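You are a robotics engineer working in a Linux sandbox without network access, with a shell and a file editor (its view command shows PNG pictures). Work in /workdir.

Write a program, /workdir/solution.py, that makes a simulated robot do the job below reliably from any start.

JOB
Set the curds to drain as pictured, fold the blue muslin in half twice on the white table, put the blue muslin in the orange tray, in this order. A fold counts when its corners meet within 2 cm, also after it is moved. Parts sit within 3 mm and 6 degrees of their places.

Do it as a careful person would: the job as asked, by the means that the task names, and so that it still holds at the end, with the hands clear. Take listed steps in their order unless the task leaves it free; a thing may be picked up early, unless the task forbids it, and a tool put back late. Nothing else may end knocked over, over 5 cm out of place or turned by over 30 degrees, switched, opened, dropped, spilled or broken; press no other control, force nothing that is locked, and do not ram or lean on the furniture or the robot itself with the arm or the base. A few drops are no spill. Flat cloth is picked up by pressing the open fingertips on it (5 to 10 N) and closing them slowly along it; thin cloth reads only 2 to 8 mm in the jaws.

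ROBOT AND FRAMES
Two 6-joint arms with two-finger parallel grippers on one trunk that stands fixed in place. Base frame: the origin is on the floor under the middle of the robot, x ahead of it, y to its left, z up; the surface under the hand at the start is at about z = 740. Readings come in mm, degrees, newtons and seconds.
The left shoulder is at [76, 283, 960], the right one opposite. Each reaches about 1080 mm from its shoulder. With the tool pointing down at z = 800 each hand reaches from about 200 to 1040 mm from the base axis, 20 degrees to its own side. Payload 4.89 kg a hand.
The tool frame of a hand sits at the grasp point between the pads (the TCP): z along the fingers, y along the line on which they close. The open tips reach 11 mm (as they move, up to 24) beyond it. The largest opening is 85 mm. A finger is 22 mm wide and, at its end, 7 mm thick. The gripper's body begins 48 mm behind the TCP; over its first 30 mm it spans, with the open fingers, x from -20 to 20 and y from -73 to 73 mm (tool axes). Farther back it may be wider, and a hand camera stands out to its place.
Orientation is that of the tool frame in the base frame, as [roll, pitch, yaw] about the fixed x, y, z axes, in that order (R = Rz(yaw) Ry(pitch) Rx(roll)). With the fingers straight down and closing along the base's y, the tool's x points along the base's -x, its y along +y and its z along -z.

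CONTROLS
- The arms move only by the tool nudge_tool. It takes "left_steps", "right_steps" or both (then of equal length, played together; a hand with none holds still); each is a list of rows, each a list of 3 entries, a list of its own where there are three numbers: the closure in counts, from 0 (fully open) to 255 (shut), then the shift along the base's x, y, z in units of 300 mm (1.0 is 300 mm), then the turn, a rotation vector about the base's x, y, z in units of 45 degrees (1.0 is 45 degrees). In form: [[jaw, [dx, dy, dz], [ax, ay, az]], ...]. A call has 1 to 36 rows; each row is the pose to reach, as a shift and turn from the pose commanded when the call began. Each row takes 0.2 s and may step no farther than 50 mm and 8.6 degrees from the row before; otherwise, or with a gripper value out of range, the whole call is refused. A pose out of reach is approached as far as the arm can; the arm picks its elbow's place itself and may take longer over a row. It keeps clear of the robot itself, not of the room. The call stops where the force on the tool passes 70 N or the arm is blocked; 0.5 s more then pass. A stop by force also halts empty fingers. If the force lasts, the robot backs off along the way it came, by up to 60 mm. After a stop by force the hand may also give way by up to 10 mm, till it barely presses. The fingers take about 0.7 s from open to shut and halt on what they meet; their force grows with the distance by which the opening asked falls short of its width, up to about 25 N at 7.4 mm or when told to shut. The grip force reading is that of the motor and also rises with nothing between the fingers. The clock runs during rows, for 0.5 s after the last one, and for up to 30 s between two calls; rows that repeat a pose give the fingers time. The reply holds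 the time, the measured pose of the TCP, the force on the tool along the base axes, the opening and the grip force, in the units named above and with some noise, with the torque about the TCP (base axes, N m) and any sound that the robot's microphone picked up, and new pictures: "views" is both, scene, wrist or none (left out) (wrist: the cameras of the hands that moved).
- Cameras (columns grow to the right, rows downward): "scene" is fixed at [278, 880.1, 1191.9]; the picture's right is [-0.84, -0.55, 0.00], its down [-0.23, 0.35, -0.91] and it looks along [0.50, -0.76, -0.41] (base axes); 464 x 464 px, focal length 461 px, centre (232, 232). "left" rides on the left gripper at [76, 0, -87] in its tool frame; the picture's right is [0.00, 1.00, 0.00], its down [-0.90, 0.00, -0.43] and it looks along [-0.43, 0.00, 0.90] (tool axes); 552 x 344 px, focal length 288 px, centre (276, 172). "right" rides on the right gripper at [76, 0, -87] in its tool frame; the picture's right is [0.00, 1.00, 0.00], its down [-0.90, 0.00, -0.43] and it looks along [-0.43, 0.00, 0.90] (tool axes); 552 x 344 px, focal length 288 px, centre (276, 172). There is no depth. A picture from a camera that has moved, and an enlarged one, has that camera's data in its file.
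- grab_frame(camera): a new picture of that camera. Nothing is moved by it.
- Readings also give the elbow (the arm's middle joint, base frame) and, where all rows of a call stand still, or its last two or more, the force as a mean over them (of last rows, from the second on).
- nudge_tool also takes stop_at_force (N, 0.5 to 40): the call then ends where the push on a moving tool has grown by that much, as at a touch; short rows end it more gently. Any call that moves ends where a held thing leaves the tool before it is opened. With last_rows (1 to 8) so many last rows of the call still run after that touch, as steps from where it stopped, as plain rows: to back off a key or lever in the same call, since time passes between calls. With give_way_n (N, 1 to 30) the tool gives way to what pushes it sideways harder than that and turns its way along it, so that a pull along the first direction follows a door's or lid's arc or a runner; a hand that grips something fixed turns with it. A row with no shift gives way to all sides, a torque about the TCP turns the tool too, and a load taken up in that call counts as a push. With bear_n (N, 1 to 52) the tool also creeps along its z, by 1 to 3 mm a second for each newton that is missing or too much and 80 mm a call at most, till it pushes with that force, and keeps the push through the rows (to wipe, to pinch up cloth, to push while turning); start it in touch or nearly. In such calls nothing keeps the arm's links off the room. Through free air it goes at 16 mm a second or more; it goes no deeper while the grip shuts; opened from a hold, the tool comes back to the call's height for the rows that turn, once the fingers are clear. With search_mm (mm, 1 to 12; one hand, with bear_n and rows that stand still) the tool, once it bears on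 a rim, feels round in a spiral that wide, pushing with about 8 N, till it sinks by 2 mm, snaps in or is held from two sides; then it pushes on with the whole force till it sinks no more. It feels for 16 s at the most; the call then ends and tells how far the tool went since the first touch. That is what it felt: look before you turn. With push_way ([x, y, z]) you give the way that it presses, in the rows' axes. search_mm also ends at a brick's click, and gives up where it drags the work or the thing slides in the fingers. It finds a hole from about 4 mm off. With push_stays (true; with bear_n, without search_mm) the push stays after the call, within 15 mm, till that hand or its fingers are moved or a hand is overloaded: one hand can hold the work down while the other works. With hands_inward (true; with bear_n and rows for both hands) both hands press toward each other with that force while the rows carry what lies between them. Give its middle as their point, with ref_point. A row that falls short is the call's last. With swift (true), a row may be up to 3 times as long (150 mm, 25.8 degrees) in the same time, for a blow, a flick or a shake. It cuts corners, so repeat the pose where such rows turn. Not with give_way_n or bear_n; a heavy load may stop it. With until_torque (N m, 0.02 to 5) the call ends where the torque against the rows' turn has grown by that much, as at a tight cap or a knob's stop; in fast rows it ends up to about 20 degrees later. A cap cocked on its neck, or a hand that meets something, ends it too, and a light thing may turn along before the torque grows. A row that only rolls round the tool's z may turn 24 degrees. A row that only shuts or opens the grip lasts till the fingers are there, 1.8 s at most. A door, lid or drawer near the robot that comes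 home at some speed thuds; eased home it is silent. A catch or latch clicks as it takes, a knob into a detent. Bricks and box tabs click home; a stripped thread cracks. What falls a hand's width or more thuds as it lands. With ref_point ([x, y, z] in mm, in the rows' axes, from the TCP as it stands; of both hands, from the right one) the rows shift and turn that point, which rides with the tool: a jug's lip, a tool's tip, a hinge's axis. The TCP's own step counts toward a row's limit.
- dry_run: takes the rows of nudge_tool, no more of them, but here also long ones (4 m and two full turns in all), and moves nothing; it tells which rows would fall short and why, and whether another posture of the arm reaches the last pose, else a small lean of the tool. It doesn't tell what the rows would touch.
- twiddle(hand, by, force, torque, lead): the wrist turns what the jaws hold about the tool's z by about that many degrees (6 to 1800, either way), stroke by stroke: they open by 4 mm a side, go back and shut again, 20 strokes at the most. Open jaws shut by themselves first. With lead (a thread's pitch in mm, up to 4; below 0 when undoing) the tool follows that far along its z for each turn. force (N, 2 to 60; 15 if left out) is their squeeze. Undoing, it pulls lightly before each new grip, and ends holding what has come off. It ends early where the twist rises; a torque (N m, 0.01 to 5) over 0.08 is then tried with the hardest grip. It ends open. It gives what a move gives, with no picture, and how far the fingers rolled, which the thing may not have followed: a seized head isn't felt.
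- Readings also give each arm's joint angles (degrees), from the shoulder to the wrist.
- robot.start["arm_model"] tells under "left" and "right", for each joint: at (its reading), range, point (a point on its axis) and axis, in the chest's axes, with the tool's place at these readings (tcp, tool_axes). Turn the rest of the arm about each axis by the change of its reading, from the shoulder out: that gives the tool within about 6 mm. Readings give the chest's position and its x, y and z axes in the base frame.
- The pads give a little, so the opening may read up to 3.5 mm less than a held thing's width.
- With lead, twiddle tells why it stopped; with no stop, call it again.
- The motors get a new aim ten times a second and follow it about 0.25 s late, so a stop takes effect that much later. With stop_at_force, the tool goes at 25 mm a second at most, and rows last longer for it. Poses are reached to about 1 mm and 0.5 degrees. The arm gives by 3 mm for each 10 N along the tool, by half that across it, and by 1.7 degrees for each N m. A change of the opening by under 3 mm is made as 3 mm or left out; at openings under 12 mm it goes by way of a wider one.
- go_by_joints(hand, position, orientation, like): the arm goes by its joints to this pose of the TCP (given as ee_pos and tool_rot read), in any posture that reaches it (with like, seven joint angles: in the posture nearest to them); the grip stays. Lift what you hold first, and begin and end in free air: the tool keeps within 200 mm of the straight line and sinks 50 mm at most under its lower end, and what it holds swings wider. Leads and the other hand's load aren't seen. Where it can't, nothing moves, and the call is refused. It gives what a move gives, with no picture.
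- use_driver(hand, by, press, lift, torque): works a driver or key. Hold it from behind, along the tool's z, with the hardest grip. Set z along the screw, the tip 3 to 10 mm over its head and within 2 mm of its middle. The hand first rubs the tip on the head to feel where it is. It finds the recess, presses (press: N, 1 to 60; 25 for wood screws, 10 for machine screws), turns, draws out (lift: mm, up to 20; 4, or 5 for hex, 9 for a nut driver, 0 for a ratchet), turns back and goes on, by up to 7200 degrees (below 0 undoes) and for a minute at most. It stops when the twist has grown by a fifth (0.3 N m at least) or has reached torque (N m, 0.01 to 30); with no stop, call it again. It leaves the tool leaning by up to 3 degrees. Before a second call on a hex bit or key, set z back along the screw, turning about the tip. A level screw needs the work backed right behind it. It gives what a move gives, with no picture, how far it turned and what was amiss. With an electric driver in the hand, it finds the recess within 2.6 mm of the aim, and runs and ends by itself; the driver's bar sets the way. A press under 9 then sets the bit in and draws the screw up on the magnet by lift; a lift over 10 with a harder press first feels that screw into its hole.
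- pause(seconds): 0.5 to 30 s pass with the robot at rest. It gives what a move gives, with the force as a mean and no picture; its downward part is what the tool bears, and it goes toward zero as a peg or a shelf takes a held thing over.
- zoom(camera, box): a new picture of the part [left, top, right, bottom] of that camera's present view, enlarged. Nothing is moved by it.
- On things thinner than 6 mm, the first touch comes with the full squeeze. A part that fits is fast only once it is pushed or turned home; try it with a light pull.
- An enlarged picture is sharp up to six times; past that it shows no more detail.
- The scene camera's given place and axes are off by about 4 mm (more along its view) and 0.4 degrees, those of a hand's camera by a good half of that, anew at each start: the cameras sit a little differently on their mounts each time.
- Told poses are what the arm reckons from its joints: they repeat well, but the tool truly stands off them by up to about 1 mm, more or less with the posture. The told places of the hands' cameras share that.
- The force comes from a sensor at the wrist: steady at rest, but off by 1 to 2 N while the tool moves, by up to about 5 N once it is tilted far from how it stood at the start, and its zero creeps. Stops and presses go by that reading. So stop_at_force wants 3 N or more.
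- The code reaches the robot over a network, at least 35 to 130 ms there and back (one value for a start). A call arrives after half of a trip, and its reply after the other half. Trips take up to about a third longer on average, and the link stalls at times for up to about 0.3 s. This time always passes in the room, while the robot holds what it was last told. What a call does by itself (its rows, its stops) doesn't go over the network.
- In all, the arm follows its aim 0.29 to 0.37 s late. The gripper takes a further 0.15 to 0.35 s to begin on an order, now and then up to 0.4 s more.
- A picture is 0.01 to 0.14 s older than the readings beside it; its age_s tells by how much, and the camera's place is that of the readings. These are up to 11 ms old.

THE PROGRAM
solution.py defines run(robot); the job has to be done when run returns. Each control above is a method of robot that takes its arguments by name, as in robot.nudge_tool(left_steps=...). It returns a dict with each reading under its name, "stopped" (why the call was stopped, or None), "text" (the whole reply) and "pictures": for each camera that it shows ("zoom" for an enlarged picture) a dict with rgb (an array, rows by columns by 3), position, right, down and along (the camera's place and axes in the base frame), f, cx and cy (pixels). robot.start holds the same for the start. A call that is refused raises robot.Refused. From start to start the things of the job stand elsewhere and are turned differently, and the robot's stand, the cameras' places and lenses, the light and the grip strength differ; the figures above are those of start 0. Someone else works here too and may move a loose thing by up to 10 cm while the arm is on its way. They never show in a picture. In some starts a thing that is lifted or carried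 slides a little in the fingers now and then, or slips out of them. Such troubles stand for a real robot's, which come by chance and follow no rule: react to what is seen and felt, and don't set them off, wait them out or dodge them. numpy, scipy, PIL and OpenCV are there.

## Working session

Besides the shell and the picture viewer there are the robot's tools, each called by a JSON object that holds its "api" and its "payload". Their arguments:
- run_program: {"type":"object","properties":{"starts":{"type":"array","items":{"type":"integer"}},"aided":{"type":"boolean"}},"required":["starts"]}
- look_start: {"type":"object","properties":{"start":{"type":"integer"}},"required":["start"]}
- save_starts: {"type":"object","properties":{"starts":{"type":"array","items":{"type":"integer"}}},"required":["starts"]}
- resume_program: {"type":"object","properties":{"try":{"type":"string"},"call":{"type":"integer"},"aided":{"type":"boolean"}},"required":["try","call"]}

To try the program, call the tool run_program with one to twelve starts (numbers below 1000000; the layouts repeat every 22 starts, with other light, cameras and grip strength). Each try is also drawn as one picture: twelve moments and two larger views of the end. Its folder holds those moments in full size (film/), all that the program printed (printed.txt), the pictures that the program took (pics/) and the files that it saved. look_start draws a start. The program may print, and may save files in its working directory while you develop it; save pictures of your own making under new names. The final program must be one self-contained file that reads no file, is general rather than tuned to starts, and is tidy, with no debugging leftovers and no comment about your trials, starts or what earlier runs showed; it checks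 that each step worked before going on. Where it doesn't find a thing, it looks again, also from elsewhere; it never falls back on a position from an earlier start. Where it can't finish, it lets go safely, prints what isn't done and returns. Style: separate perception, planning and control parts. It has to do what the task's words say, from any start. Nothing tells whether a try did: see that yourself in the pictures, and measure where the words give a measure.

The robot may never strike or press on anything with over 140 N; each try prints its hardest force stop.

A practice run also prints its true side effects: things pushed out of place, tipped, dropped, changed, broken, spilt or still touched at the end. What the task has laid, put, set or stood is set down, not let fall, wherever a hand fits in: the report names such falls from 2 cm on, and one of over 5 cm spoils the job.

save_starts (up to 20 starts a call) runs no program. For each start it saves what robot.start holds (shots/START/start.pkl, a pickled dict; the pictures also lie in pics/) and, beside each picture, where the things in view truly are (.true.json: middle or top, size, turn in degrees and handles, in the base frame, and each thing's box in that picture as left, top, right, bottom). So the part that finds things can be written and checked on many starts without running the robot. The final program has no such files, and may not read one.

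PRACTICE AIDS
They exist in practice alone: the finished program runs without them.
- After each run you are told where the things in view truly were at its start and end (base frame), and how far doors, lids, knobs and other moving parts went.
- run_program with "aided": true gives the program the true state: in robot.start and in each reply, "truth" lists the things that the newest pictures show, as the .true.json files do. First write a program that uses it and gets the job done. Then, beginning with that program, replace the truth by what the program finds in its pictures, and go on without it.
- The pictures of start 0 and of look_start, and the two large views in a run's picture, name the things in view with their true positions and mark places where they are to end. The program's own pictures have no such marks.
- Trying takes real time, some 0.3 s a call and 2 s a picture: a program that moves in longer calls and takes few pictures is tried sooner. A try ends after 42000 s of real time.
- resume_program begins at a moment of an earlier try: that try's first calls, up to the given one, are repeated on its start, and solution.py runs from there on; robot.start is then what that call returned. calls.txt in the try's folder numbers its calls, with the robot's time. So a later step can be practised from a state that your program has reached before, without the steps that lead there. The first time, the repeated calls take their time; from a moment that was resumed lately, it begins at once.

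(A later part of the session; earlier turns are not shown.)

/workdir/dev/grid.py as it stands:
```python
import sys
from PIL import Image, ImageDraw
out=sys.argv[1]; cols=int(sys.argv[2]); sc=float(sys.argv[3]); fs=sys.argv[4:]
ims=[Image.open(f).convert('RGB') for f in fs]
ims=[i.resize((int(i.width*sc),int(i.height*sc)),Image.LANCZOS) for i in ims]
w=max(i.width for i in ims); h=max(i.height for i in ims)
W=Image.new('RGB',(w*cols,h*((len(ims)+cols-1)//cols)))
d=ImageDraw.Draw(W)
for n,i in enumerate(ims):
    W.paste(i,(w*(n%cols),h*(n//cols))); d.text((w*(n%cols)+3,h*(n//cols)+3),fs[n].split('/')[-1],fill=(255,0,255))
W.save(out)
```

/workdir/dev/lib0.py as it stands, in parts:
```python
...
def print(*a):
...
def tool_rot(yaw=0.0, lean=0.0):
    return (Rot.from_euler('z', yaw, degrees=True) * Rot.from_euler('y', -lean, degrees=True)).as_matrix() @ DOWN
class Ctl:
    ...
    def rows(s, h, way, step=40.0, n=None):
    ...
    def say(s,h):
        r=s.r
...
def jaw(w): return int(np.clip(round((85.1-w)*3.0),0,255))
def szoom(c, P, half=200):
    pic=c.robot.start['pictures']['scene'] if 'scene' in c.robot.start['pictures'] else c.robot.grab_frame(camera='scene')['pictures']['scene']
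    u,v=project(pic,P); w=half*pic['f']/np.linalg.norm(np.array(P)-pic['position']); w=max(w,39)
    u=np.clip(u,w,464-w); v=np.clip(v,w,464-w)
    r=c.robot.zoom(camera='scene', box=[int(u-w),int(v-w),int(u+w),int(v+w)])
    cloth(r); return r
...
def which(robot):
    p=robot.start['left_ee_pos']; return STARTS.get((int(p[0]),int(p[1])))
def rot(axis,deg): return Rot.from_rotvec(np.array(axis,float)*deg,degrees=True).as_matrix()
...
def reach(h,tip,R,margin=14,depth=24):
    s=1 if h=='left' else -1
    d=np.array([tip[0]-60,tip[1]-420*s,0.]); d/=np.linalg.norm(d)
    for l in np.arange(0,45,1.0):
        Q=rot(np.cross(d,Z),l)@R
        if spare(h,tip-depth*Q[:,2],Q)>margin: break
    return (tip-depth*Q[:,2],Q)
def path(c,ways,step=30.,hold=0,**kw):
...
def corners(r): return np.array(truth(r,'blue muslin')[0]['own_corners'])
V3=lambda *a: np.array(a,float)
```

View /workdir/dev/g.png

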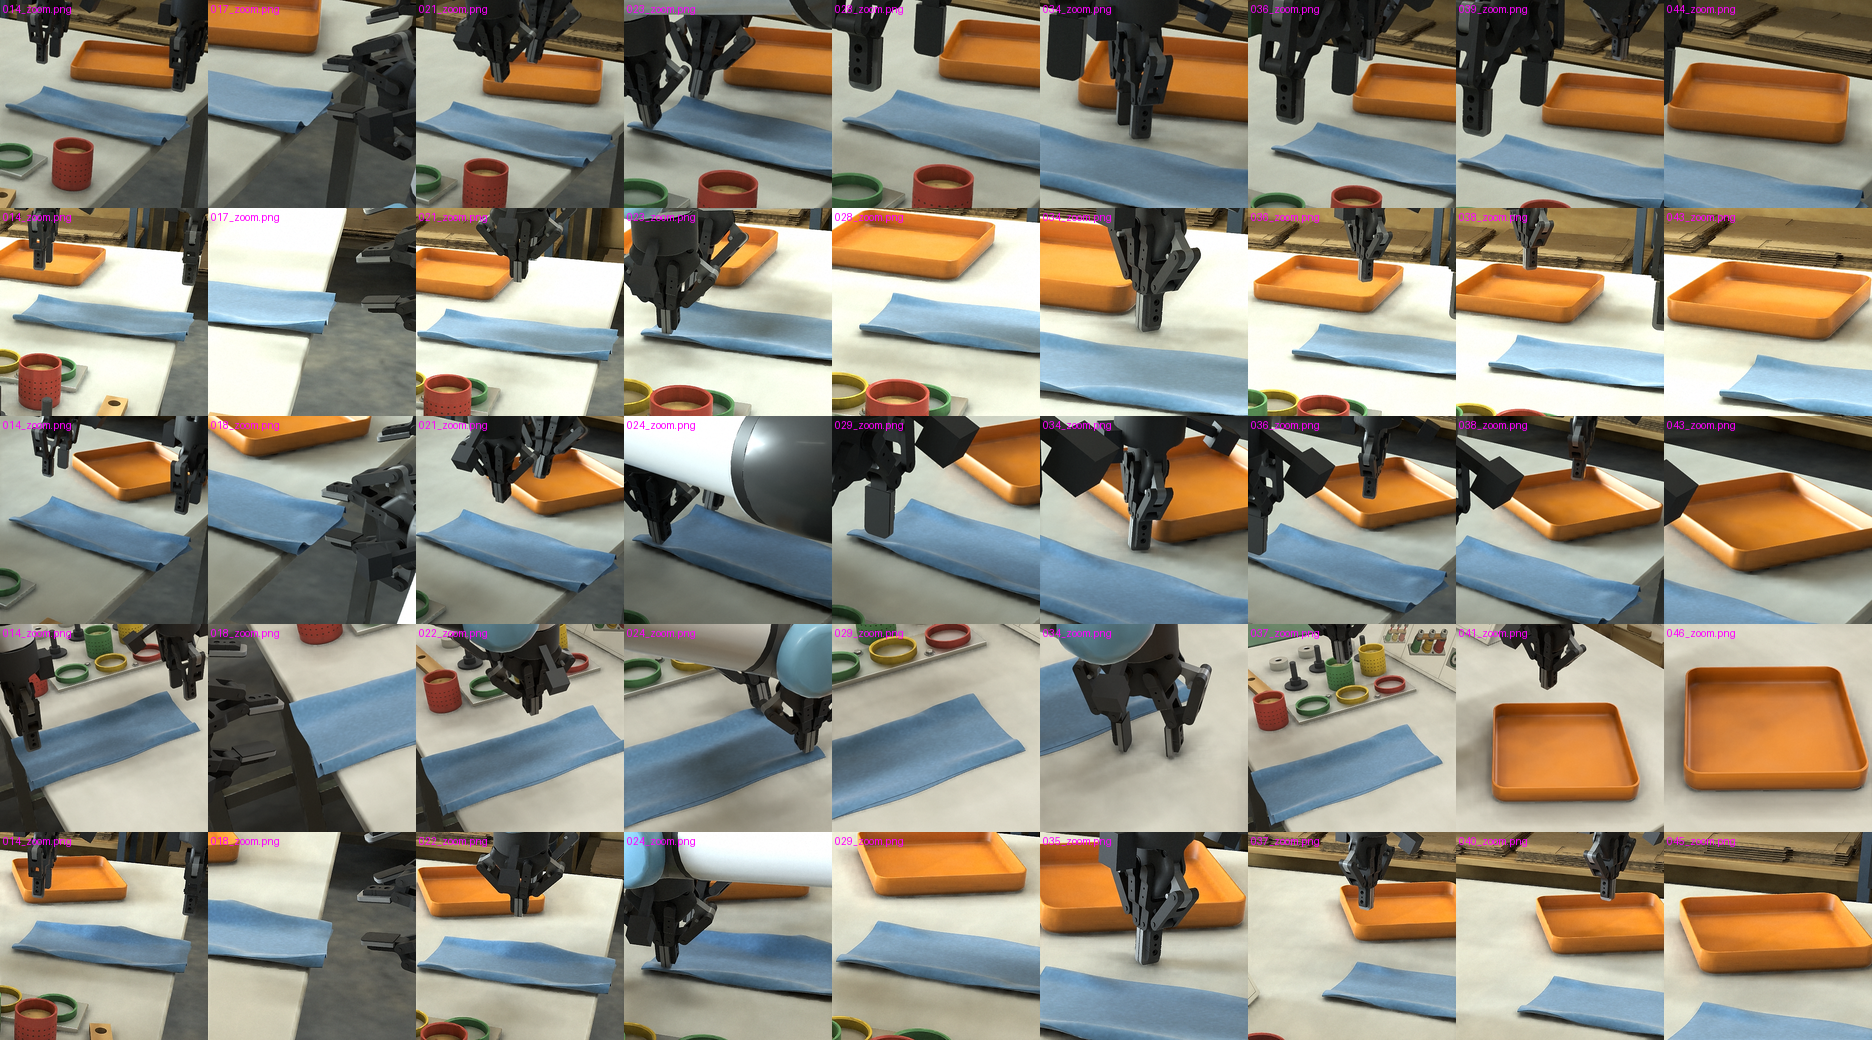

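```bash
cd /workdir && cat dev/lib0.py && cat dev/e6.py
```

```text
import math, pickle
import numpy as np
from scipy.spatial.transform import Rotation as Rot
LOG=open('log.txt','w')
def print(*a):
    LOG.write(' '.join(str(x) for x in a)+'\n'); LOG.flush()
DOWN = np.diag([-1.0, 1.0, -1.0])
def tool_rot(yaw=0.0, lean=0.0):
    return (Rot.from_euler('z', yaw, degrees=True) * Rot.from_euler('y', -lean, degrees=True)).as_matrix() @ DOWN
class Ctl:
    def __init__(s, robot):
        s.robot = robot; s.r = robot.start; s.jaw = {h: int(np.clip(round((85-s.r[h+'_grip_width'])*3),0,255)) for h in ('left','right')}
    def pose(s, h):
        return np.array(s.r[h+'_ee_pos'], float), Rot.from_euler('xyz', s.r[h+'_tool_rot'], degrees=True).as_matrix()
    def rows(s, h, way, step=40.0, n=None):
        p0, R0 = s.pose(h); out = []; pa, Ra = p0, R0
        for k,w in enumerate(way):
            pb = np.array(w[0], float) if w[0] is not None else pa; Rb = w[1] if len(w)>1 and w[1] is not None else Ra
            rv = Rot.from_matrix(Rb @ Ra.T).as_rotvec()
            m = n[k] if n else max(1, math.ceil(np.linalg.norm(pb-pa)/step), math.ceil(np.degrees(np.linalg.norm(rv))/7.5))
            ja = s.jaw[h]; jb = w[2] if len(w)>2 and w[2] is not None else ja
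            for i in range(1, m+1):
                t = i/m
                R = Rot.from_rotvec(rv*t).as_matrix() @ Ra
                out.append([int(round(ja+(jb-ja)*t)), ((pa+(pb-pa)*t-p0)/300).tolist(), (Rot.from_matrix(R@R0.T).as_rotvec(degrees=True)/45).tolist()])
            s.jaw[h]=jb
            pa, Ra = pb, Rb
        return out
    def go(s, h, *way, step=40.0, n=None, hold=0, **kw):
        rows = s.rows(h, way, step, n); rows += [rows[-1]]*hold
        s.r = s.robot.nudge_tool(**{h+'_steps': rows}, **kw)
        s.say(h); return s.r
    def go2(s, L, R, n, hold=0, **kw):
        a = s.rows('left', L, n=n); b = s.rows('right', R, n=n)
        s.r = s.robot.nudge_tool(left_steps=a+[a[-1]]*hold, right_steps=b+[b[-1]]*hold, **kw)
        s.say('left'); s.say('right'); return s.r
    def say(s,h):
        r=s.r
        print(r['time'], h, r[h+'_ee_pos'], r[h+'_tool_rot'], 'F', r[h+'_force'], 'w', r[h+'_grip_width'], r[h+'_grasp_force'], (r['stopped'] or '')[:40], r.get('sound',''))
    def grip(s, h, jaw, n=3, **kw):
        s.jaw[h]=jaw
        s.r = s.robot.nudge_tool(**{h+'_steps': [[jaw,[0,0,0],[0,0,0]]]*n}, **kw); s.say(h); return s.r
def project(pic, P):
    d = np.asarray(P, float) - np.asarray(pic['position'])
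    z = d @ np.asarray(pic['along'])
    return np.stack([pic['cx'] + pic['f']*(d@np.asarray(pic['right']))/z, pic['cy'] + pic['f']*(d@np.asarray(pic['down']))/z], -1)
def truth(r, name):
    return [t for t in r['truth'] if t['name']==name]
def jaw(w): return int(np.clip(round((85.1-w)*3.0),0,255))
def szoom(c, P, half=200):
    pic=c.robot.start['pictures']['scene'] if 'scene' in c.robot.start['pictures'] else c.robot.grab_frame(camera='scene')['pictures']['scene']
    u,v=project(pic,P); w=half*pic['f']/np.linalg.norm(np.array(P)-pic['position']); w=max(w,39)
    u=np.clip(u,w,464-w); v=np.clip(v,w,464-w)
    r=c.robot.zoom(camera='scene', box=[int(u-w),int(v-w),int(u+w),int(v+w)])
    cloth(r); return r
def cloth(r):
    for t in r.get('truth',[]):
        if t['name']=='blue muslin': print('   CLOTH', [[int(x) for x in q] for q in t['own_corners']], t['top_z'], t['lies_open'], {k:v for k,v in t.items() if k not in ('name','centre','corners','own_corners','top_z','lies_open','box')})
STARTS={(606,349):0,(642,390):1,(623,270):2,(690,405):3,(687,326):4,(560,331):5,(376,645):6,(515,328):7,(675,423):8,(369,643):9,(652,351):10,(619,328):11}
def which(robot):
    p=robot.start['left_ee_pos']; return STARTS.get((int(p[0]),int(p[1])))
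def rot(axis,deg): return Rot.from_rotvec(np.array(axis,float)*deg,degrees=True).as_matrix()
X,Y,Z=np.eye(3)
def spare(h,p,R):
    s=1 if h=='left' else -1
    c=np.asarray(p)-242.1*R[:,2]-[60,420*s,960]
    th=math.atan2(c[1],c[0])+s*math.asin(134/math.hypot(c[0],c[1]))
    a=np.array([-math.sin(th),math.cos(th),0]); u=np.cross(R[:,2],a); u/=np.linalg.norm(u)
    w=c-100*u; w=w-a*(w@a)
    return 817-np.linalg.norm(w)
def reach(h,tip,R,margin=14,depth=24):
    s=1 if h=='left' else -1
    d=np.array([tip[0]-60,tip[1]-420*s,0.]); d/=np.linalg.norm(d)
    for l in np.arange(0,45,1.0):
        Q=rot(np.cross(d,Z),l)@R
        if spare(h,tip-depth*Q[:,2],Q)>margin: break
    return (tip-depth*Q[:,2],Q)
def path(c,ways,step=30.,hold=0,**kw):
    hs=list(ways); K=len(ways[hs[0]]); n=[1]*K
    for h in hs:
        pa,Ra=c.pose(h)
        for k,w in enumerate(ways[h]):
            pb=pa if w[0] is None else np.array(w[0],float); Rb=Ra if w[1] is None else w[1]
            n[k]=max(n[k],math.ceil(np.linalg.norm(pb-pa)/step-0.05),math.ceil(np.degrees(Rot.from_matrix(Rb@Ra.T).magnitude())/8)); pa,Ra=pb,Rb
    if sum(n)+hold>36 and K>1:
        path(c,{h:ways[h][:K//2] for h in hs},step); return path(c,{h:ways[h][K//2:] for h in hs},step,hold,**kw)
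    args={}
    for h in hs:
        a=c.rows(h,ways[h],n=n); args[h+'_steps']=a+[a[-1]]*hold
    c.r=c.robot.nudge_tool(**args,**kw)
    for h in hs: c.say(h)
    if c.r['stopped']: print(c.r['stopped'])
    cloth(c.r); return c.r
def corners(r): return np.array(truth(r,'blue muslin')[0]['own_corners'])
V3=lambda *a: np.array(a,float)
def fold1(c,y0=-205):
    W,gap=34,2
    L=V3(682-gap+W/2,38-16,763); R=V3(680-gap+W/2,-265+16,763); Q=tool_rot(-90,0)
    path(c,{'left':[(L+[-30,0,200],Q,jaw(W)),(L+[0,0,60],Q),(L+[0,0,10],Q),(L+[0,0,4],Q)],'right':[(R+[-30,0,200],Q,jaw(W)),(R+[0,0,60],Q),(R+[0,0,10],Q),(R+[0,0,4],Q)]},45,hold=1)
    c.go2([(None,None)],[(None,None)],n=[5],bear_n=7)
    c.go2([(None,None,255)],[(None,None,255)],n=[10],hold=1,bear_n=7)
    pl,pr=c.pose('left')[0],c.pose('right')[0]; m=(pl+pr)/2; half=np.linalg.norm(pl-pr)/2-1
    def both(seq,j=None,**kw):
        return path(c,{'left':[(V3(*p)+rot(Z,a)@Y*half,tool_rot(a-90),j) for p,a in seq],'right':[(V3(*p)-rot(Z,a)@Y*half,tool_rot(a-90),j) for p,a in seq]},**kw)
    xm=605-28+151; z=765
    both([(m+[-5,0,30],0),(m+[-10,0,170],0),(m+[20,0,292],0)])
    both([((m[0]+20+(xm-m[0]-20)*t,m[1]+(y0-10-m[1])*t,z+292),90*t) for t in np.arange(1,7)/6],hold=4,step=20)
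    r=both([((xm,y0+d,z+h),90) for d,h in ((-10,270),(10,250),(50,213),(100,173),(130,148))],views='wrist',step=25)
    C=corners(r); near=(C[2,1]+C[3,1])/2; xm=(C[2,0]+C[3,0])/2
    both([((xm,near+d,z+h),90) for d,h in ((150,120),(105,100),(45,45),(24,12))],step=25)
    both([((xm,near+24,z+12),90)],jaw(45),hold=1)
    both([((xm,near+24,z+70),90)],step=40)
    return szoom(c,[xm,near+70,760],190)
def fold2(c,r,vee):
    C=corners(r); ye=(C[0,1]+C[3,1])/2; xe=(C[0,0]+C[3,0])/2; F=(C[1]+C[2])/2
    depth=601-xe; print('depth',depth)
    def ways(seq,j=None):
        out={}
        for h,s in (('left',1),('right',-1)):
            out[h]=[]
            for (x,y,z),lean in seq:
                Q=rot(Y,-lean)@rot(X,-s*vee)@tool_rot(-90*s)
                p,Q=reach(h,V3(x,y+s*57,z),Q); out[h].append((p,Q,j))
        return out
    ym=ye+71
    w=ways([((540,ym,900),30)],jaw(45))
    w['left'][0]=(w['left'][0][0]+[0,80,0],)+w['left'][0][1:]; w['right'][0]=(w['right'][0][0]+[0,-80,0],)+w['right'][0][1:]
    pr=c.pose('right')[0]; pl=c.pose('left')[0]
    path(c,{'left':[(pl+[-30,150,90],tool_rot(-30)),w['left'][0]],'right':[(pr+[-100,-150,90],tool_rot(30)),w['right'][0]]},45)
    path(c,ways([((555,ym,800),85),((555,ym,742),85),((598,ym,742),85)]),40,hold=1,views='both')
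    szoom(c,[600,ym,750],130)
    path(c,ways([((598,ym,742),85)],255),hold=2,views='wrist')
    ax=(xe+F[0])/2; a=ax-598; yf=F[1]+71
    endx=F[0]-depth-3
    seq=[((ax-a*math.cos(t),ym+(yf-ym)*t/math.pi,744+108*math.sin(t)),max(0,85-math.degrees(t))) for t in np.radians([15,40,65,90])]
    path(c,ways(seq),25,views='wrist'); szoom(c,[ax,ym,790],170)
    seq=[((ax+(endx-ax)*u,yf,z),0) for u,z in ((0.4,840),(0.72,808),(0.92,775),(1,752))]
    path(c,ways(seq),25); szoom(c,[ax+60,ym,770],130)
    path(c,ways([((endx,yf,752),0)],jaw(36)),hold=1)
    path(c,ways([((endx+15,yf,760),0),((endx+20,yf,810),0)]),25)
    path(c,{'left':[([780,60,960],tool_rot(-80)),([600,300,980],tool_rot(0),0)],'right':[([800,-220,930],tool_rot(60)),([ax+130,ym,930],tool_rot(0),0)]},45,views='wrist')
    return szoom(c,[ax+70,ym,760],130)
def transfer(c,r,W,gap,lift):
    C=corners(r); K=C.mean(0); K[2]=741; d=V3(1,-1,0)/math.sqrt(2)
    out=(C@d).max()-K@d
    Q=tool_rot(45); P=K+d*(out+gap-W/2)+[0,0,23]
    path(c,{'right':[(P+[0,0,60],Q,jaw(W)),(P+[0,0,8],Q)]},40,hold=1)
    c.go('right',(None,None),n=[5],bear_n=7)
    c.go('right',(None,None,255),n=[int(W/3.3)],hold=1,bear_n=7,views='wrist'); szoom(c,P,100)
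    P=c.pose('right')[0]-[0,0,24]
    t=[q for q in c.robot.start['truth'] if q['name']=='cloth tray'][0]; T=V3(*t['top'])
    a=min([t['yaw']+45+90*k for k in range(-3,4)],key=lambda a:abs(a+80)); u=rot(Z,a)@X
    def pose(p,z,ang): return reach('right',V3(p[0],p[1],z),tool_rot(ang+90))
    E=T-u*130
    if lift<150:
        path(c,{'right':[pose(P+d*10,740+lift*.6,-45),pose(P+d*25,740+lift,-45),pose(E,740+lift,a)]},20,views='wrist'); szoom(c,E+[0,60,20],170)
        path(c,{'right':[pose(T,740+lift,a)]},20); szoom(c,E+[0,0,20],170)
        path(c,{'right':[pose(T+u*50,775,a),pose(T+u*78,754,a)]},20)
    else:
        path(c,{'right':[pose(P,770,-45),pose(P-d*40,860,-45),pose(P-d*90,975,-45)]},25,views='wrist'); szoom(c,P-d*90+[0,0,120],170)
        path(c,{'right':[pose(T-u*90,975,a)]},25,hold=2)
        path(c,{'right':[pose(T-u*90,925,a),pose(T-u*30,860,a)]},25); szoom(c,T+[0,0,50],170)
        path(c,{'right':[pose(T+u*40,795,a),pose(T+u*78,754,a)]},25)
    path(c,{'right':[(None,None,jaw(34))]},hold=1)
    path(c,{'right':[pose(T+u*78,820,a),pose(T+[30,0,0],920,-90)+(0,)]},40,views='wrist')
    szoom(c,T,140)
def run(robot):
    c = Ctl(robot); V=which(robot)
    vee,W,gap,lift={1:(15,50,2,55),2:(15,50,2,240),4:(20,60,2,55),10:(15,40,-18,55),0:(20,60,-5,90)}[V]
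    r=fold1(c); r=fold2(c,r,vee); transfer(c,r,W,gap,lift)
```

```bash
cd /workdir && ls runs/009_start0 runs/009_start0/pics | head -80; grep -v CLOTH runs/009_start0/log.txt | cut -c1-260 | tail -40; cat runs/009_start0/calls.txt | cut -c1-160
```

```text
runs/009_start0:
calls.txt
film
film.png
log.txt
pics
printed.txt
solution.py

runs/009_start0/pics:
000_left.json
000_left.png
000_right.json
000_right.png
000_scene.json
000_scene.png
008_left.json
008_left.png
008_right.json
008_right.png
014_zoom.json
014_zoom.png
016_left.json
016_left.png
016_right.json
016_right.png
016_scene.json
016_scene.png
017_zoom.json
017_zoom.png
018_left.json
018_left.png
018_right.json
018_right.png
019_left.json
019_left.png
019_right.json
019_right.png
021_zoom.json
021_zoom.png
023_zoom.json
023_zoom.png
027_left.json
027_left.png
027_right.json
027_right.png
028_zoom.json
028_zoom.png
032_right.json
032_right.png
034_zoom.json
034_zoom.png
035_right.json
035_right.png
036_zoom.json
036_zoom.png
039_zoom.json
039_zoom.png
042_right.json
042_right.png
044_zoom.json
044_zoom.png
6.3 right [695.5, -249.0, 764.3] [179.5, 0.1, 89.9] F [-0.2, -0.3, 7.7] w 34.3 1.1  
11.1 left [697.6, 21.7, 765.0] [179.6, 0.0, 89.9] F [-0.1, 0.5, 7.1] w 2.0 24.8  
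11.1 right [695.6, -249.1, 765.4] [179.8, 0.2, 90.0] F [0.5, 1.7, 7.6] w 2.0 24.6  
14.0 left [715.8, 21.5, 1053.8] [-179.6, -0.2, 89.9] F [-0.9, -0.1, -0.3] w 2.0 25.4  
14.0 right [715.9, -247.9, 1052.8] [-179.9, -0.2, 90.0] F [-0.2, 0.4, -0.5] w 2.0 24.9  
18.9 left [593.6, -214.9, 1056.8] [179.9, 0.1, 180.0] F [-0.5, 0.3, -0.2] w 2.0 24.5  
18.9 right [862.3, -214.9, 1057.5] [-179.8, 0.0, -180.0] F [-0.1, -0.3, 0.1] w 2.0 24.8  
21.7 left [594.3, -74.9, 912.9] [179.9, 0.2, 180.0] F [-0.6, 0.4, 0.8] w 2.0 24.8  
21.7 right [862.2, -74.5, 913.2] [179.9, 0.2, 179.9] F [-0.1, 0.1, -0.1] w 2.0 24.4  
24.4 left [594.9, -194.3, 777.1] [-179.9, -0.2, -179.6] F [-0.3, -0.1, 0.5] w 2.0 24.8  
24.4 right [864.6, -194.7, 777.0] [-179.9, -0.3, -180.0] F [-0.1, -0.2, 0.3] w 2.0 24.8  
26.0 left [596.1, -193.5, 777.2] [-179.9, -0.1, 179.9] F [-0.5, 0.2, 0.2] w 44.9 0.0  
26.0 right [864.9, -193.0, 776.9] [179.8, 0.2, 179.9] F [0.2, 0.2, 0.2] w 44.9 0.1  
27.1 left [595.6, -192.6, 834.0] [179.8, 0.3, 179.9] F [-0.1, 0.3, -0.2] w 44.9 0.0  
27.1 right [863.8, -193.5, 834.5] [-179.9, -0.2, -179.6] F [0.1, -0.2, -0.4] w 44.9 0.0  
depth 19.0
31.0 left [528.3, 0.9, 920.4] [148.6, 16.8, 79.8] F [-2.1, -0.7, -1.0] w 44.9 0.1  
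31.0 right [528.6, -288.3, 920.4] [-148.3, 17.5, -79.8] F [-1.1, 0.5, -1.6] w 44.9 0.0  
32.9 left [532.1, -66.6, 818.8] [102.4, 4.6, 70.1] F [-2.4, -2.2, -3.3] w 44.9 0.0  
32.9 right [532.8, -229.9, 833.0] [-108.6, 6.5, -71.1] F [-2.0, 0.5, -4.6] w 44.9 0.1  
34.4 left [542.7, -69.2, 799.8] [100.1, 3.8, 70.0] F [-2.9, -1.5, -3.5] w 33.7 0.1  
34.4 right [535.5, -228.2, 831.0] [-108.5, 6.5, -71.1] F [-1.7, 0.8, -4.2] w 34.1 0.1  
38.1 left [731.4, -79.8, 874.7] [-179.8, 19.9, 90.0] F [-1.7, 0.1, 0.4] w 0.0 20.3  
38.1 right [731.4, -209.6, 874.4] [180.0, 20.2, -89.6] F [-0.6, 0.4, -0.3] w 0.0 20.3  
40.9 left [857.7, -80.3, 774.6] [-179.8, 19.9, 90.0] F [-1.8, -0.7, 0.8] w 0.0 20.5  
40.9 right [857.2, -210.7, 774.6] [-179.8, 19.7, -90.0] F [-0.3, 0.3, -0.3] w 0.0 19.7  
42.6 left [857.8, -80.3, 774.5] [-179.8, 19.9, 90.0] F [-1.6, -0.8, 0.4] w 36.1 0.0  
42.6 right [857.9, -210.5, 774.5] [180.0, 20.1, -90.1] F [0.3, 0.4, 0.0] w 36.1 0.1  
43.9 left [877.3, -79.5, 832.3] [176.9, 21.4, 88.9] F [-1.6, -0.3, -0.1] w 36.1 0.0  
43.9 right [878.1, -211.5, 832.4] [179.9, 20.1, -90.1] F [0.1, 0.3, -0.8] w 36.1 0.0  
47.7 left [600.2, 299.3, 980.9] [-179.9, 0.7, -179.6] F [-0.7, 0.3, 0.4] w 85.1 0.1  
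47.7 right [860.6, -143.3, 929.8] [-179.8, 0.2, 180.0] F [0.1, 0.0, 0.4] w 85.1 0.1  
50.2 right [782.9, -265.7, 772.2] [179.9, -0.5, -135.0] F [-0.2, 0.1, 0.1] w 60.7 0.0  
52.0 right [782.7, -264.8, 759.1] [-180.0, -0.4, -135.0] F [-1.3, 0.6, 1.8] w 60.5 0.1  
55.5 right [783.6, -265.3, 763.3] [-180.0, -0.4, -135.0] F [0.5, -0.4, 1.2] w 36.1 0.2 stopped in row 7 (right hand): the held  
59.0 right [858.5, -320.2, 853.4] [-179.9, -0.1, 153.0] F [0.4, 0.3, 0.3] w 0.0 19.8  
61.1 right [800.0, -436.3, 854.2] [179.9, 0.0, 153.1] F [0.0, 0.2, 0.7] w 0.0 19.7  
63.1 right [764.6, -504.8, 777.7] [179.9, 0.0, 153.1] F [0.1, 0.4, -0.2] w 0.0 19.5  
64.7 right [764.8, -504.8, 777.7] [179.9, 0.0, 153.1] F [-0.2, 0.5, -0.1] w 34.1 0.1  
66.6 right [830.1, -436.5, 944.2] [-179.5, 0.1, 180.0] F [0.0, 0.6, 0.1] w 85.1 0.1  
1 4.7 s nudge_tool
2 6.3 s nudge_tool
3 11.1 s nudge_tool
4 14.0 s nudge_tool
5 18.9 s nudge_tool
6 21.7 s nudge_tool
7 24.4 s nudge_tool
8 26.0 s nudge_tool
9 27.1 s nudge_tool
10 27.1 s zoom
11 31.0 s nudge_tool
12 32.9 s nudge_tool
13 33.0 s zoom
14 34.4 s nudge_tool
15 38.1 s nudge_tool
16 38.2 s zoom
17 40.9 s nudge_tool
18 41.0 s zoom
19 42.6 s nudge_tool
20 43.9 s nudge_tool
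21 47.7 s nudge_tool
22 47.8 s zoom
23 50.2 s nudge_tool
24 52.0 s nudge_tool
25 55.5 s nudge_tool
26 55.6 s zoom
27 59.0 s nudge_tool
28 59.1 s zoom
29 61.1 s nudge_tool
30 61.2 s zoom
31 63.1 s nudge_tool
32 64.7 s nudge_tool
33 66.6 s nudge_tool
34 66.6 s zoom
```

```bash
cd /workdir && cat > dev/e7.py <<'EOF'
def run(robot):
    c = Ctl(robot)
    def dry(tag,L,R):
        a=c.rows('left',[L+(None,)],n=[1]); b=c.rows('right',[R+(None,)],n=[1])
        r=robot.dry_run(left_steps=a,right_steps=b); print(tag,r['text'][:260].replace('\n',' '))
    path(c,{'left':[((770,0,900),tool_rot(-90),jaw(35))],'right':[((770,-320,900),tool_rot(90),jaw(35))]},45)
    for x in (770,):
      for d in (170,150,134,120):
        for vl in (0,10,20):
            dry(f'x{x} d{d} vl{vl}',((x,-160+d/2+24*math.sin(math.radians(vl)),800),rot(X,-vl)@tool_rot(-90)),((x,-160-d/2,800),tool_rot(90)))
    for d in (170,150,134,120,105):
        path(c,{'left':[((770,-160+d/2,800),tool_rot(-90))],'right':[((770,-160-d/2,800),tool_rot(90))]},45,hold=1)
    szoom(c,[770,-160,900],260)
    path(c,{'left':[((680,-60,900),tool_rot(0))],'right':[((860,-260,900),tool_rot(180))]},45)
    for d in (200,170,150,134,120,105):
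        path(c,{'left':[((770-d/2,-160,800),tool_rot(0))],'right':[((770+d/2,-160,800),tool_rot(170))]},45,hold=1)
    szoom(c,[770,-160,900],260)
EOF
cat dev/lib0.py dev/e7.py > solution.py
```

```text
(no output)
```

{"api": "run_program", "payload": {"starts": [1], "aided": true}}

```text
start 1: the program ran to its end; ended at 21 s after 27 calls; force stops 0; side effects: none; picture: runs/010_start1/film.png
truly, at the start (base frame, mm): green curd mould middle [849.0, 198.0, 770.0], turned -85.0 degrees; stemmed follower middle [720.0, 286.0, 770.0], turned -89.0 degrees; ring weight middle [759.0, 383.0, 750.0], turned -80.0 degrees; yellow curd mould middle [942.0, 202.0, 770.0], turned -111.0 degrees; stemmed follower middle [790.0, 273.0, 770.0], turned -89.0 degrees; ring weight middle [845.0, 362.0, 750.0], turned -90.0 degrees; red curd mould middle [758.0, 185.0, 770.0], turned -64.0 degrees; stemmed follower middle [916.0, 291.0, 770.0], turned -80.0 degrees; ring weight middle [954.0, 367.0, 750.0], turned -109.0 degrees; pressing bar middle [657.0, 266.0, 746.0], turned -92.0 degrees; blue muslin middle [836.0, -121.0, 740.0], its own corners [[681.0, 38.0, 741.0], [678.0, -265.0, 741.0], [982.0, -273.0, 741.0], [984.0, 29.0, 742.0]], 100% lying open; white table top [950.0, -70.0, 740.0], turned -90.0 degrees; cloth tray top [919.0, -432.0, 744.0], turned -94.0 degrees
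truly, at the end (base frame, mm): green curd mould middle [849.0, 198.0, 770.0], turned -85.0 degrees; stemmed follower middle [720.0, 286.0, 770.0], turned -89.0 degrees; ring weight middle [759.0, 383.0, 750.0], turned -80.0 degrees; yellow curd mould middle [942.0, 202.0, 770.0], turned -111.0 degrees; stemmed follower middle [790.0, 273.0, 770.0], turned -89.0 degrees; ring weight middle [845.0, 362.0, 750.0], turned -90.0 degrees; red curd mould middle [758.0, 185.0, 770.0], turned -64.0 degrees; stemmed follower middle [916.0, 291.0, 770.0], turned -80.0 degrees; ring weight middle [954.0, 367.0, 750.0], turned -109.0 degrees; pressing bar middle [657.0, 266.0, 746.0], turned -92.0 degrees; blue muslin middle [836.0, -121.0, 740.0], its own corners [[681.0, 38.0, 741.0], [678.0, -265.0, 741.0], [982.0, -273.0, 741.0], [984.0, 29.0, 742.0]], 100% lying open; white table top [950.0, -70.0, 740.0], turned -90.0 degrees; orange tray middle [919.0, -432.0, 755.0], turned -94.0 degrees; leaflet middle [1128.0, 163.0, 873.0], turned -99.0 degrees
```

```bash
cd /workdir && cut -c1-300 runs/010_start1/log.txt | grep -v CLOTH; python3 dev/grid.py /tmp/g.png 2 1 runs/010_start1/pics/*zoom.png
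```

```text
4.1 left [770.1, 0.9, 900.5] [-179.9, 0.0, 90.0] F [-0.4, 0.2, -0.4] w 35.7 0.1  
4.1 right [769.8, -319.0, 900.2] [-179.9, 0.3, -90.1] F [-0.1, 0.1, -0.6] w 34.8 0.0  
x770 d170 vl0 every row is in reach
x770 d170 vl10 every row is in reach
x770 d170 vl20 every row is in reach
x770 d150 vl0 every row is in reach
x770 d150 vl10 every row is in reach
x770 d150 vl20 every row is in reach
x770 d134 vl0 every row is in reach
x770 d134 vl10 every row is in reach
x770 d134 vl20 every row is in reach
x770 d120 vl0 every row is in reach
x770 d120 vl10 every row is in reach
x770 d120 vl20 every row is in reach
7.5 left [769.6, -75.2, 799.7] [-179.9, 0.0, 90.0] F [0.1, 0.3, 0.1] w 35.7 0.1  
7.5 right [770.2, -246.2, 799.7] [-180.0, -0.3, -90.1] F [-0.2, 0.0, -0.2] w 34.8 0.0  
8.6 left [770.1, -85.5, 800.1] [-179.9, 0.0, 90.0] F [0.1, 0.2, -0.8] w 35.7 0.0  
8.6 right [769.9, -234.6, 799.8] [179.9, 0.0, -89.7] F [0.4, -0.1, 0.0] w 34.8 0.0  
9.8 left [770.5, -93.0, 799.8] [179.6, -0.2, 90.0] F [-0.6, 1.0, -0.2] w 35.7 0.1  
9.8 right [770.5, -227.2, 799.9] [179.9, 0.0, -90.2] F [0.0, -0.3, 0.4] w 34.8 0.1  
10.9 left [769.4, -99.5, 800.1] [-179.9, 0.0, 90.0] F [-0.1, 0.3, -0.4] w 35.7 0.1  
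10.9 right [769.7, -219.4, 800.9] [179.9, 0.0, -89.7] F [0.0, -0.6, -0.3] w 34.8 0.0  
12.1 left [770.6, -108.1, 800.4] [-179.9, 0.1, 90.0] F [0.1, 1.0, -0.6] w 35.7 0.0  
12.1 right [769.7, -213.1, 799.5] [-179.6, 0.3, -90.2] F [-0.7, -0.6, 0.5] w 34.8 0.1  
15.3 left [680.0, -60.1, 899.5] [180.0, 0.4, -179.8] F [-0.3, 0.1, -0.5] w 35.7 0.0  
15.3 right [858.3, -257.1, 898.3] [179.9, -0.4, -2.6] F [-0.4, 0.5, -0.2] w 34.8 0.2  
17.1 left [669.1, -159.8, 800.2] [179.8, -0.3, 179.6] F [0.0, 0.7, -0.4] w 35.7 0.0  
17.1 right [869.8, -160.5, 799.6] [179.8, -0.1, -9.9] F [-0.3, 0.2, 0.0] w 34.8 0.1  
17.7 left [669.4, -159.6, 800.2] [179.9, -0.2, 179.6] F [-0.2, 0.7, -0.4] w 35.7 0.1 stopped in row 1 (left hand): the arm wa 
17.7 right [869.8, -160.7, 799.6] [179.8, -0.1, -9.9] F [0.0, 0.0, 0.1] w 34.8 0.1 stopped in row 1 (left hand): the arm wa 
stopped in row 1 (left hand): the arm was blocked (arm near the other arm); the commanded pose is now the measured one
18.4 left [669.4, -159.6, 800.2] [179.9, -0.3, 179.6] F [0.3, 0.5, -0.3] w 35.7 0.0 stopped in row 1 (left hand): the arm wa 
18.4 right [869.8, -160.7, 799.7] [179.8, -0.1, -9.9] F [-0.2, 0.2, -0.3] w 34.8 0.0 stopped in row 1 (left hand): the arm wa 
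stopped in row 1 (left hand): the arm was blocked (arm near the other arm); the commanded pose is now the measured one
19.1 left [669.3, -159.6, 800.2] [179.9, -0.3, 179.6] F [0.3, 0.1, -0.2] w 35.7 0.1 stopped in row 1 (left hand): the arm wa 
19.1 right [869.9, -160.9, 799.7] [179.8, -0.1, -9.9] F [-0.5, 0.1, -0.1] w 34.8 0.1 stopped in row 1 (left hand): the arm wa 
stopped in row 1 (left hand): the arm was blocked (arm near the other arm); the commanded pose is now the measured one
19.8 left [669.3, -159.7, 800.2] [179.9, -0.3, 179.6] F [0.5, -0.4, -0.1] w 35.7 0.1 stopped in row 1 (left hand): the arm wa 
19.8 right [869.9, -160.9, 799.7] [179.8, -0.1, -9.9] F [0.0, 0.1, -0.4] w 34.8 0.2 stopped in row 1 (left hand): the arm wa 
stopped in row 1 (left hand): the arm was blocked (arm near the other arm); the commanded pose is now the measured one
20.5 left [669.2, -159.7, 800.2] [179.9, -0.2, 179.6] F [0.6, -0.4, -0.5] w 35.7 0.0 stopped in row 1 (left hand): the arm wa 
20.5 right [869.9, -160.8, 799.7] [179.8, -0.1, -9.9] F [0.0, 0.7, -0.5] w 34.8 0.0 stopped in row 1 (left hand): the arm wa 
stopped in row 1 (left hand): the arm was blocked (arm near the other arm); the commanded pose is now the measured one
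```

View /tmp/g.png

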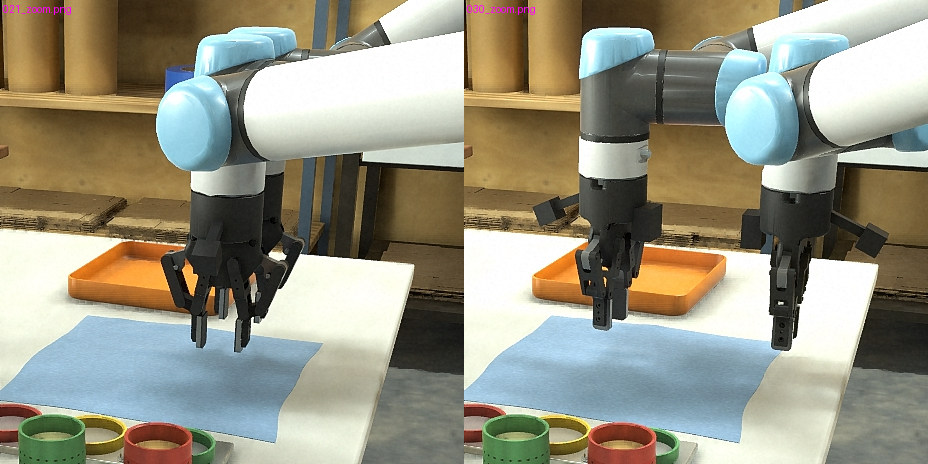

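```bash
cd /workdir && cat > dev/e8.py <<'EOF'
def pinch(c,hs,W):
    path(c,{h:[(None,None,None)] for h in hs},hold=4,bear_n=7)
    for k in range(3):
        w=max(c.r[h+'_grip_width'] for h in hs)
        n=max(2,int(round(w/3.4)))
        for h in hs: c.jaw[h]=jaw(c.r[h+'_grip_width'])
        a={h+'_steps':c.rows(h,[(None,None,255)],n=[n]) for h in hs}
        c.r=c.robot.nudge_tool(**{k:v+[v[-1]] for k,v in a.items()},bear_n=7)
        for h in hs: c.say(h)
        if not c.r['stopped']: break
def midfold(c,L,R,yaws,turn,land,way,lean,W=35):
    """L,R pinch points; turn in air; land: middle of free edge; way: angle of laying"""
    d=L-R; a0=math.degrees(math.atan2(d[1],d[0]))-90
    Q={h:tool_rot(a0+y) for h,y in zip(('left','right'),yaws)}
    P={'left':V3(L[0],L[1],764),'right':V3(R[0],R[1],764)}
    path(c,{h:[(P[h]+[0,0,150],Q[h],jaw(W)),(P[h]+[0,0,60],Q[h]),(P[h]+[0,0,10],Q[h]),(P[h]+[0,0,3],Q[h])] for h in P},45,hold=1)
    pinch(c,list(P),W)
    pl,pr=c.pose('left')[0],c.pose('right')[0]; m=(pl+pr)/2; m[2]=740; half=np.linalg.norm(pl-pr)/2-1
    u=rot(Z,way)@X
    def both(seq,j=None,**kw):
        out={}
        for h,s,y in (('left',1,yaws[0]),('right',-1,yaws[1])):
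            out[h]=[]
            for p,a,l in seq:
                T=rot(np.cross(Z,u),l)@tool_rot(a+y)
                out[h].append((V3(*p)+s*half*rot(Z,a)@Y-24*T[:,2],T,j))
        return path(c,out,**kw)
    both([(m+[0,0,30],a0,0),(m+[0,0,160],a0,0)],step=18,hold=2,views='wrist'); szoom(c,m+[0,0,80],200)
    s=V3(land[0],land[1],740)-u*25
    k=max(1,int(abs(turn-a0)/14))
    both([(m+(s-m)*t+[0,0,160],a0+(turn-a0)*t,0) for t in np.arange(1,k+1)/k],step=22,hold=2)
    both([(s+u*d+[0,0,h],turn,l*lean) for d,h,l in ((15,135,0),(45,118,0),(85,85,0.2),(130,45,0.6),(165,14,1))],step=20); szoom(c,s+u*100+[0,0,20],190)
    both([(s+u*165+[0,0,14],turn,lean)],jaw(30),hold=1)
    both([(s+u*185+[0,0,40],turn,lean),(s+u*185+[0,0,120],turn,0)],step=40)
def transfer(c,r,W,gap,lift):
    C=corners(r); K=C.mean(0); K[2]=741; d=V3(1,-1,0)/math.sqrt(2)
    out=(C@d).max()-K@d
    Q=tool_rot(45); P=K+d*(out+gap-W/2)+[0,0,23]
    path(c,{'right':[(P+[0,0,60],Q,jaw(W)),(P+[0,0,6],Q)]},40,hold=1)
    pinch(c,['right'],W); szoom(c,P,100)
    P=c.pose('right')[0]-[0,0,24]
    t=[q for q in c.robot.start['truth'] if q['name']=='cloth tray'][0]; T=V3(*t['top'])
    a=min([t['yaw']+45+90*k for k in range(-3,4)],key=lambda a:abs(a+80)); u=rot(Z,a)@X
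    def pose(p,z,ang): return reach('right',V3(p[0],p[1],z),tool_rot(ang+90))
    E=T-u*130
    if lift<150:
        path(c,{'right':[pose(P+d*10,740+lift*.6,-45),pose(P+d*25,740+lift,-45),pose(E,740+lift,a)]},20,views='wrist'); szoom(c,E+[0,60,20],170)
        path(c,{'right':[pose(T,740+lift,a)]},20); szoom(c,E+[0,0,20],170)
        path(c,{'right':[pose(T+u*50,775,a),pose(T+u*88,754,a)]},20)
    else:
        path(c,{'right':[pose(P,770,-45),pose(P-d*20,860,-45),pose(P-d*50,975,-45)]},25,views='wrist'); szoom(c,P-d*50+[0,0,120],170)
        path(c,{'right':[pose(T-u*100,975,a)]},25,hold=2)
        path(c,{'right':[pose(T-u*100,925,a),pose(T-u*30,860,a)]},25); szoom(c,T+[0,0,50],170)
        path(c,{'right':[pose(T+u*45,795,a),pose(T+u*88,754,a)]},25)
    path(c,{'right':[(None,None,jaw(34))]},hold=1)
    path(c,{'right':[pose(T+u*88,820,a),pose(T+[30,0,0],920,-90)+(0,)]},40,views='wrist')
    szoom(c,T,140)
def run(robot):
    c = Ctl(robot); V=which(robot)
    lean,W,gap,lift={1:(0,50,2,55),2:(25,50,2,240),4:(25,36,2,55),10:(0,36,-12,240),0:(25,50,-5,90)}[V]
    midfold(c,V3(832.5,33.5-14,0),V3(830,-269+14,0),(90,-90),90,(768,-232),90,lean)
    path(c,{'left':[((770,0,930),tool_rot(60)),((770,20,930),tool_rot(-90))],'right':[((850,-250,930),tool_rot(30)),((770,-290,930),tool_rot(90))]},45,views='wrist')
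    r=szoom(c,[768,-150,750],200)
    C=corners(r); A=(C[0]+C[3])/2; B=(C[1]+C[2])/2; m=(A+B)/2; e=(B-A)/np.linalg.norm(B-A); n=np.cross(Z,e)
    midfold(c,m+n*136,m+n*16,(-90,90),0,(830,-150),180,lean)
    path(c,{'left':[((700,100,960),tool_rot(-60)),((600,300,980),tool_rot(0))],'right':[((720,-200,930),tool_rot(45)),((860,-150,930),tool_rot(0))]},45,views='wrist')
    r=szoom(c,[750,-150,750],130)
    transfer(c,r,W,gap,lift)
EOF
cat dev/lib0.py dev/e8.py > solution.py
```

```text
(no output)
```

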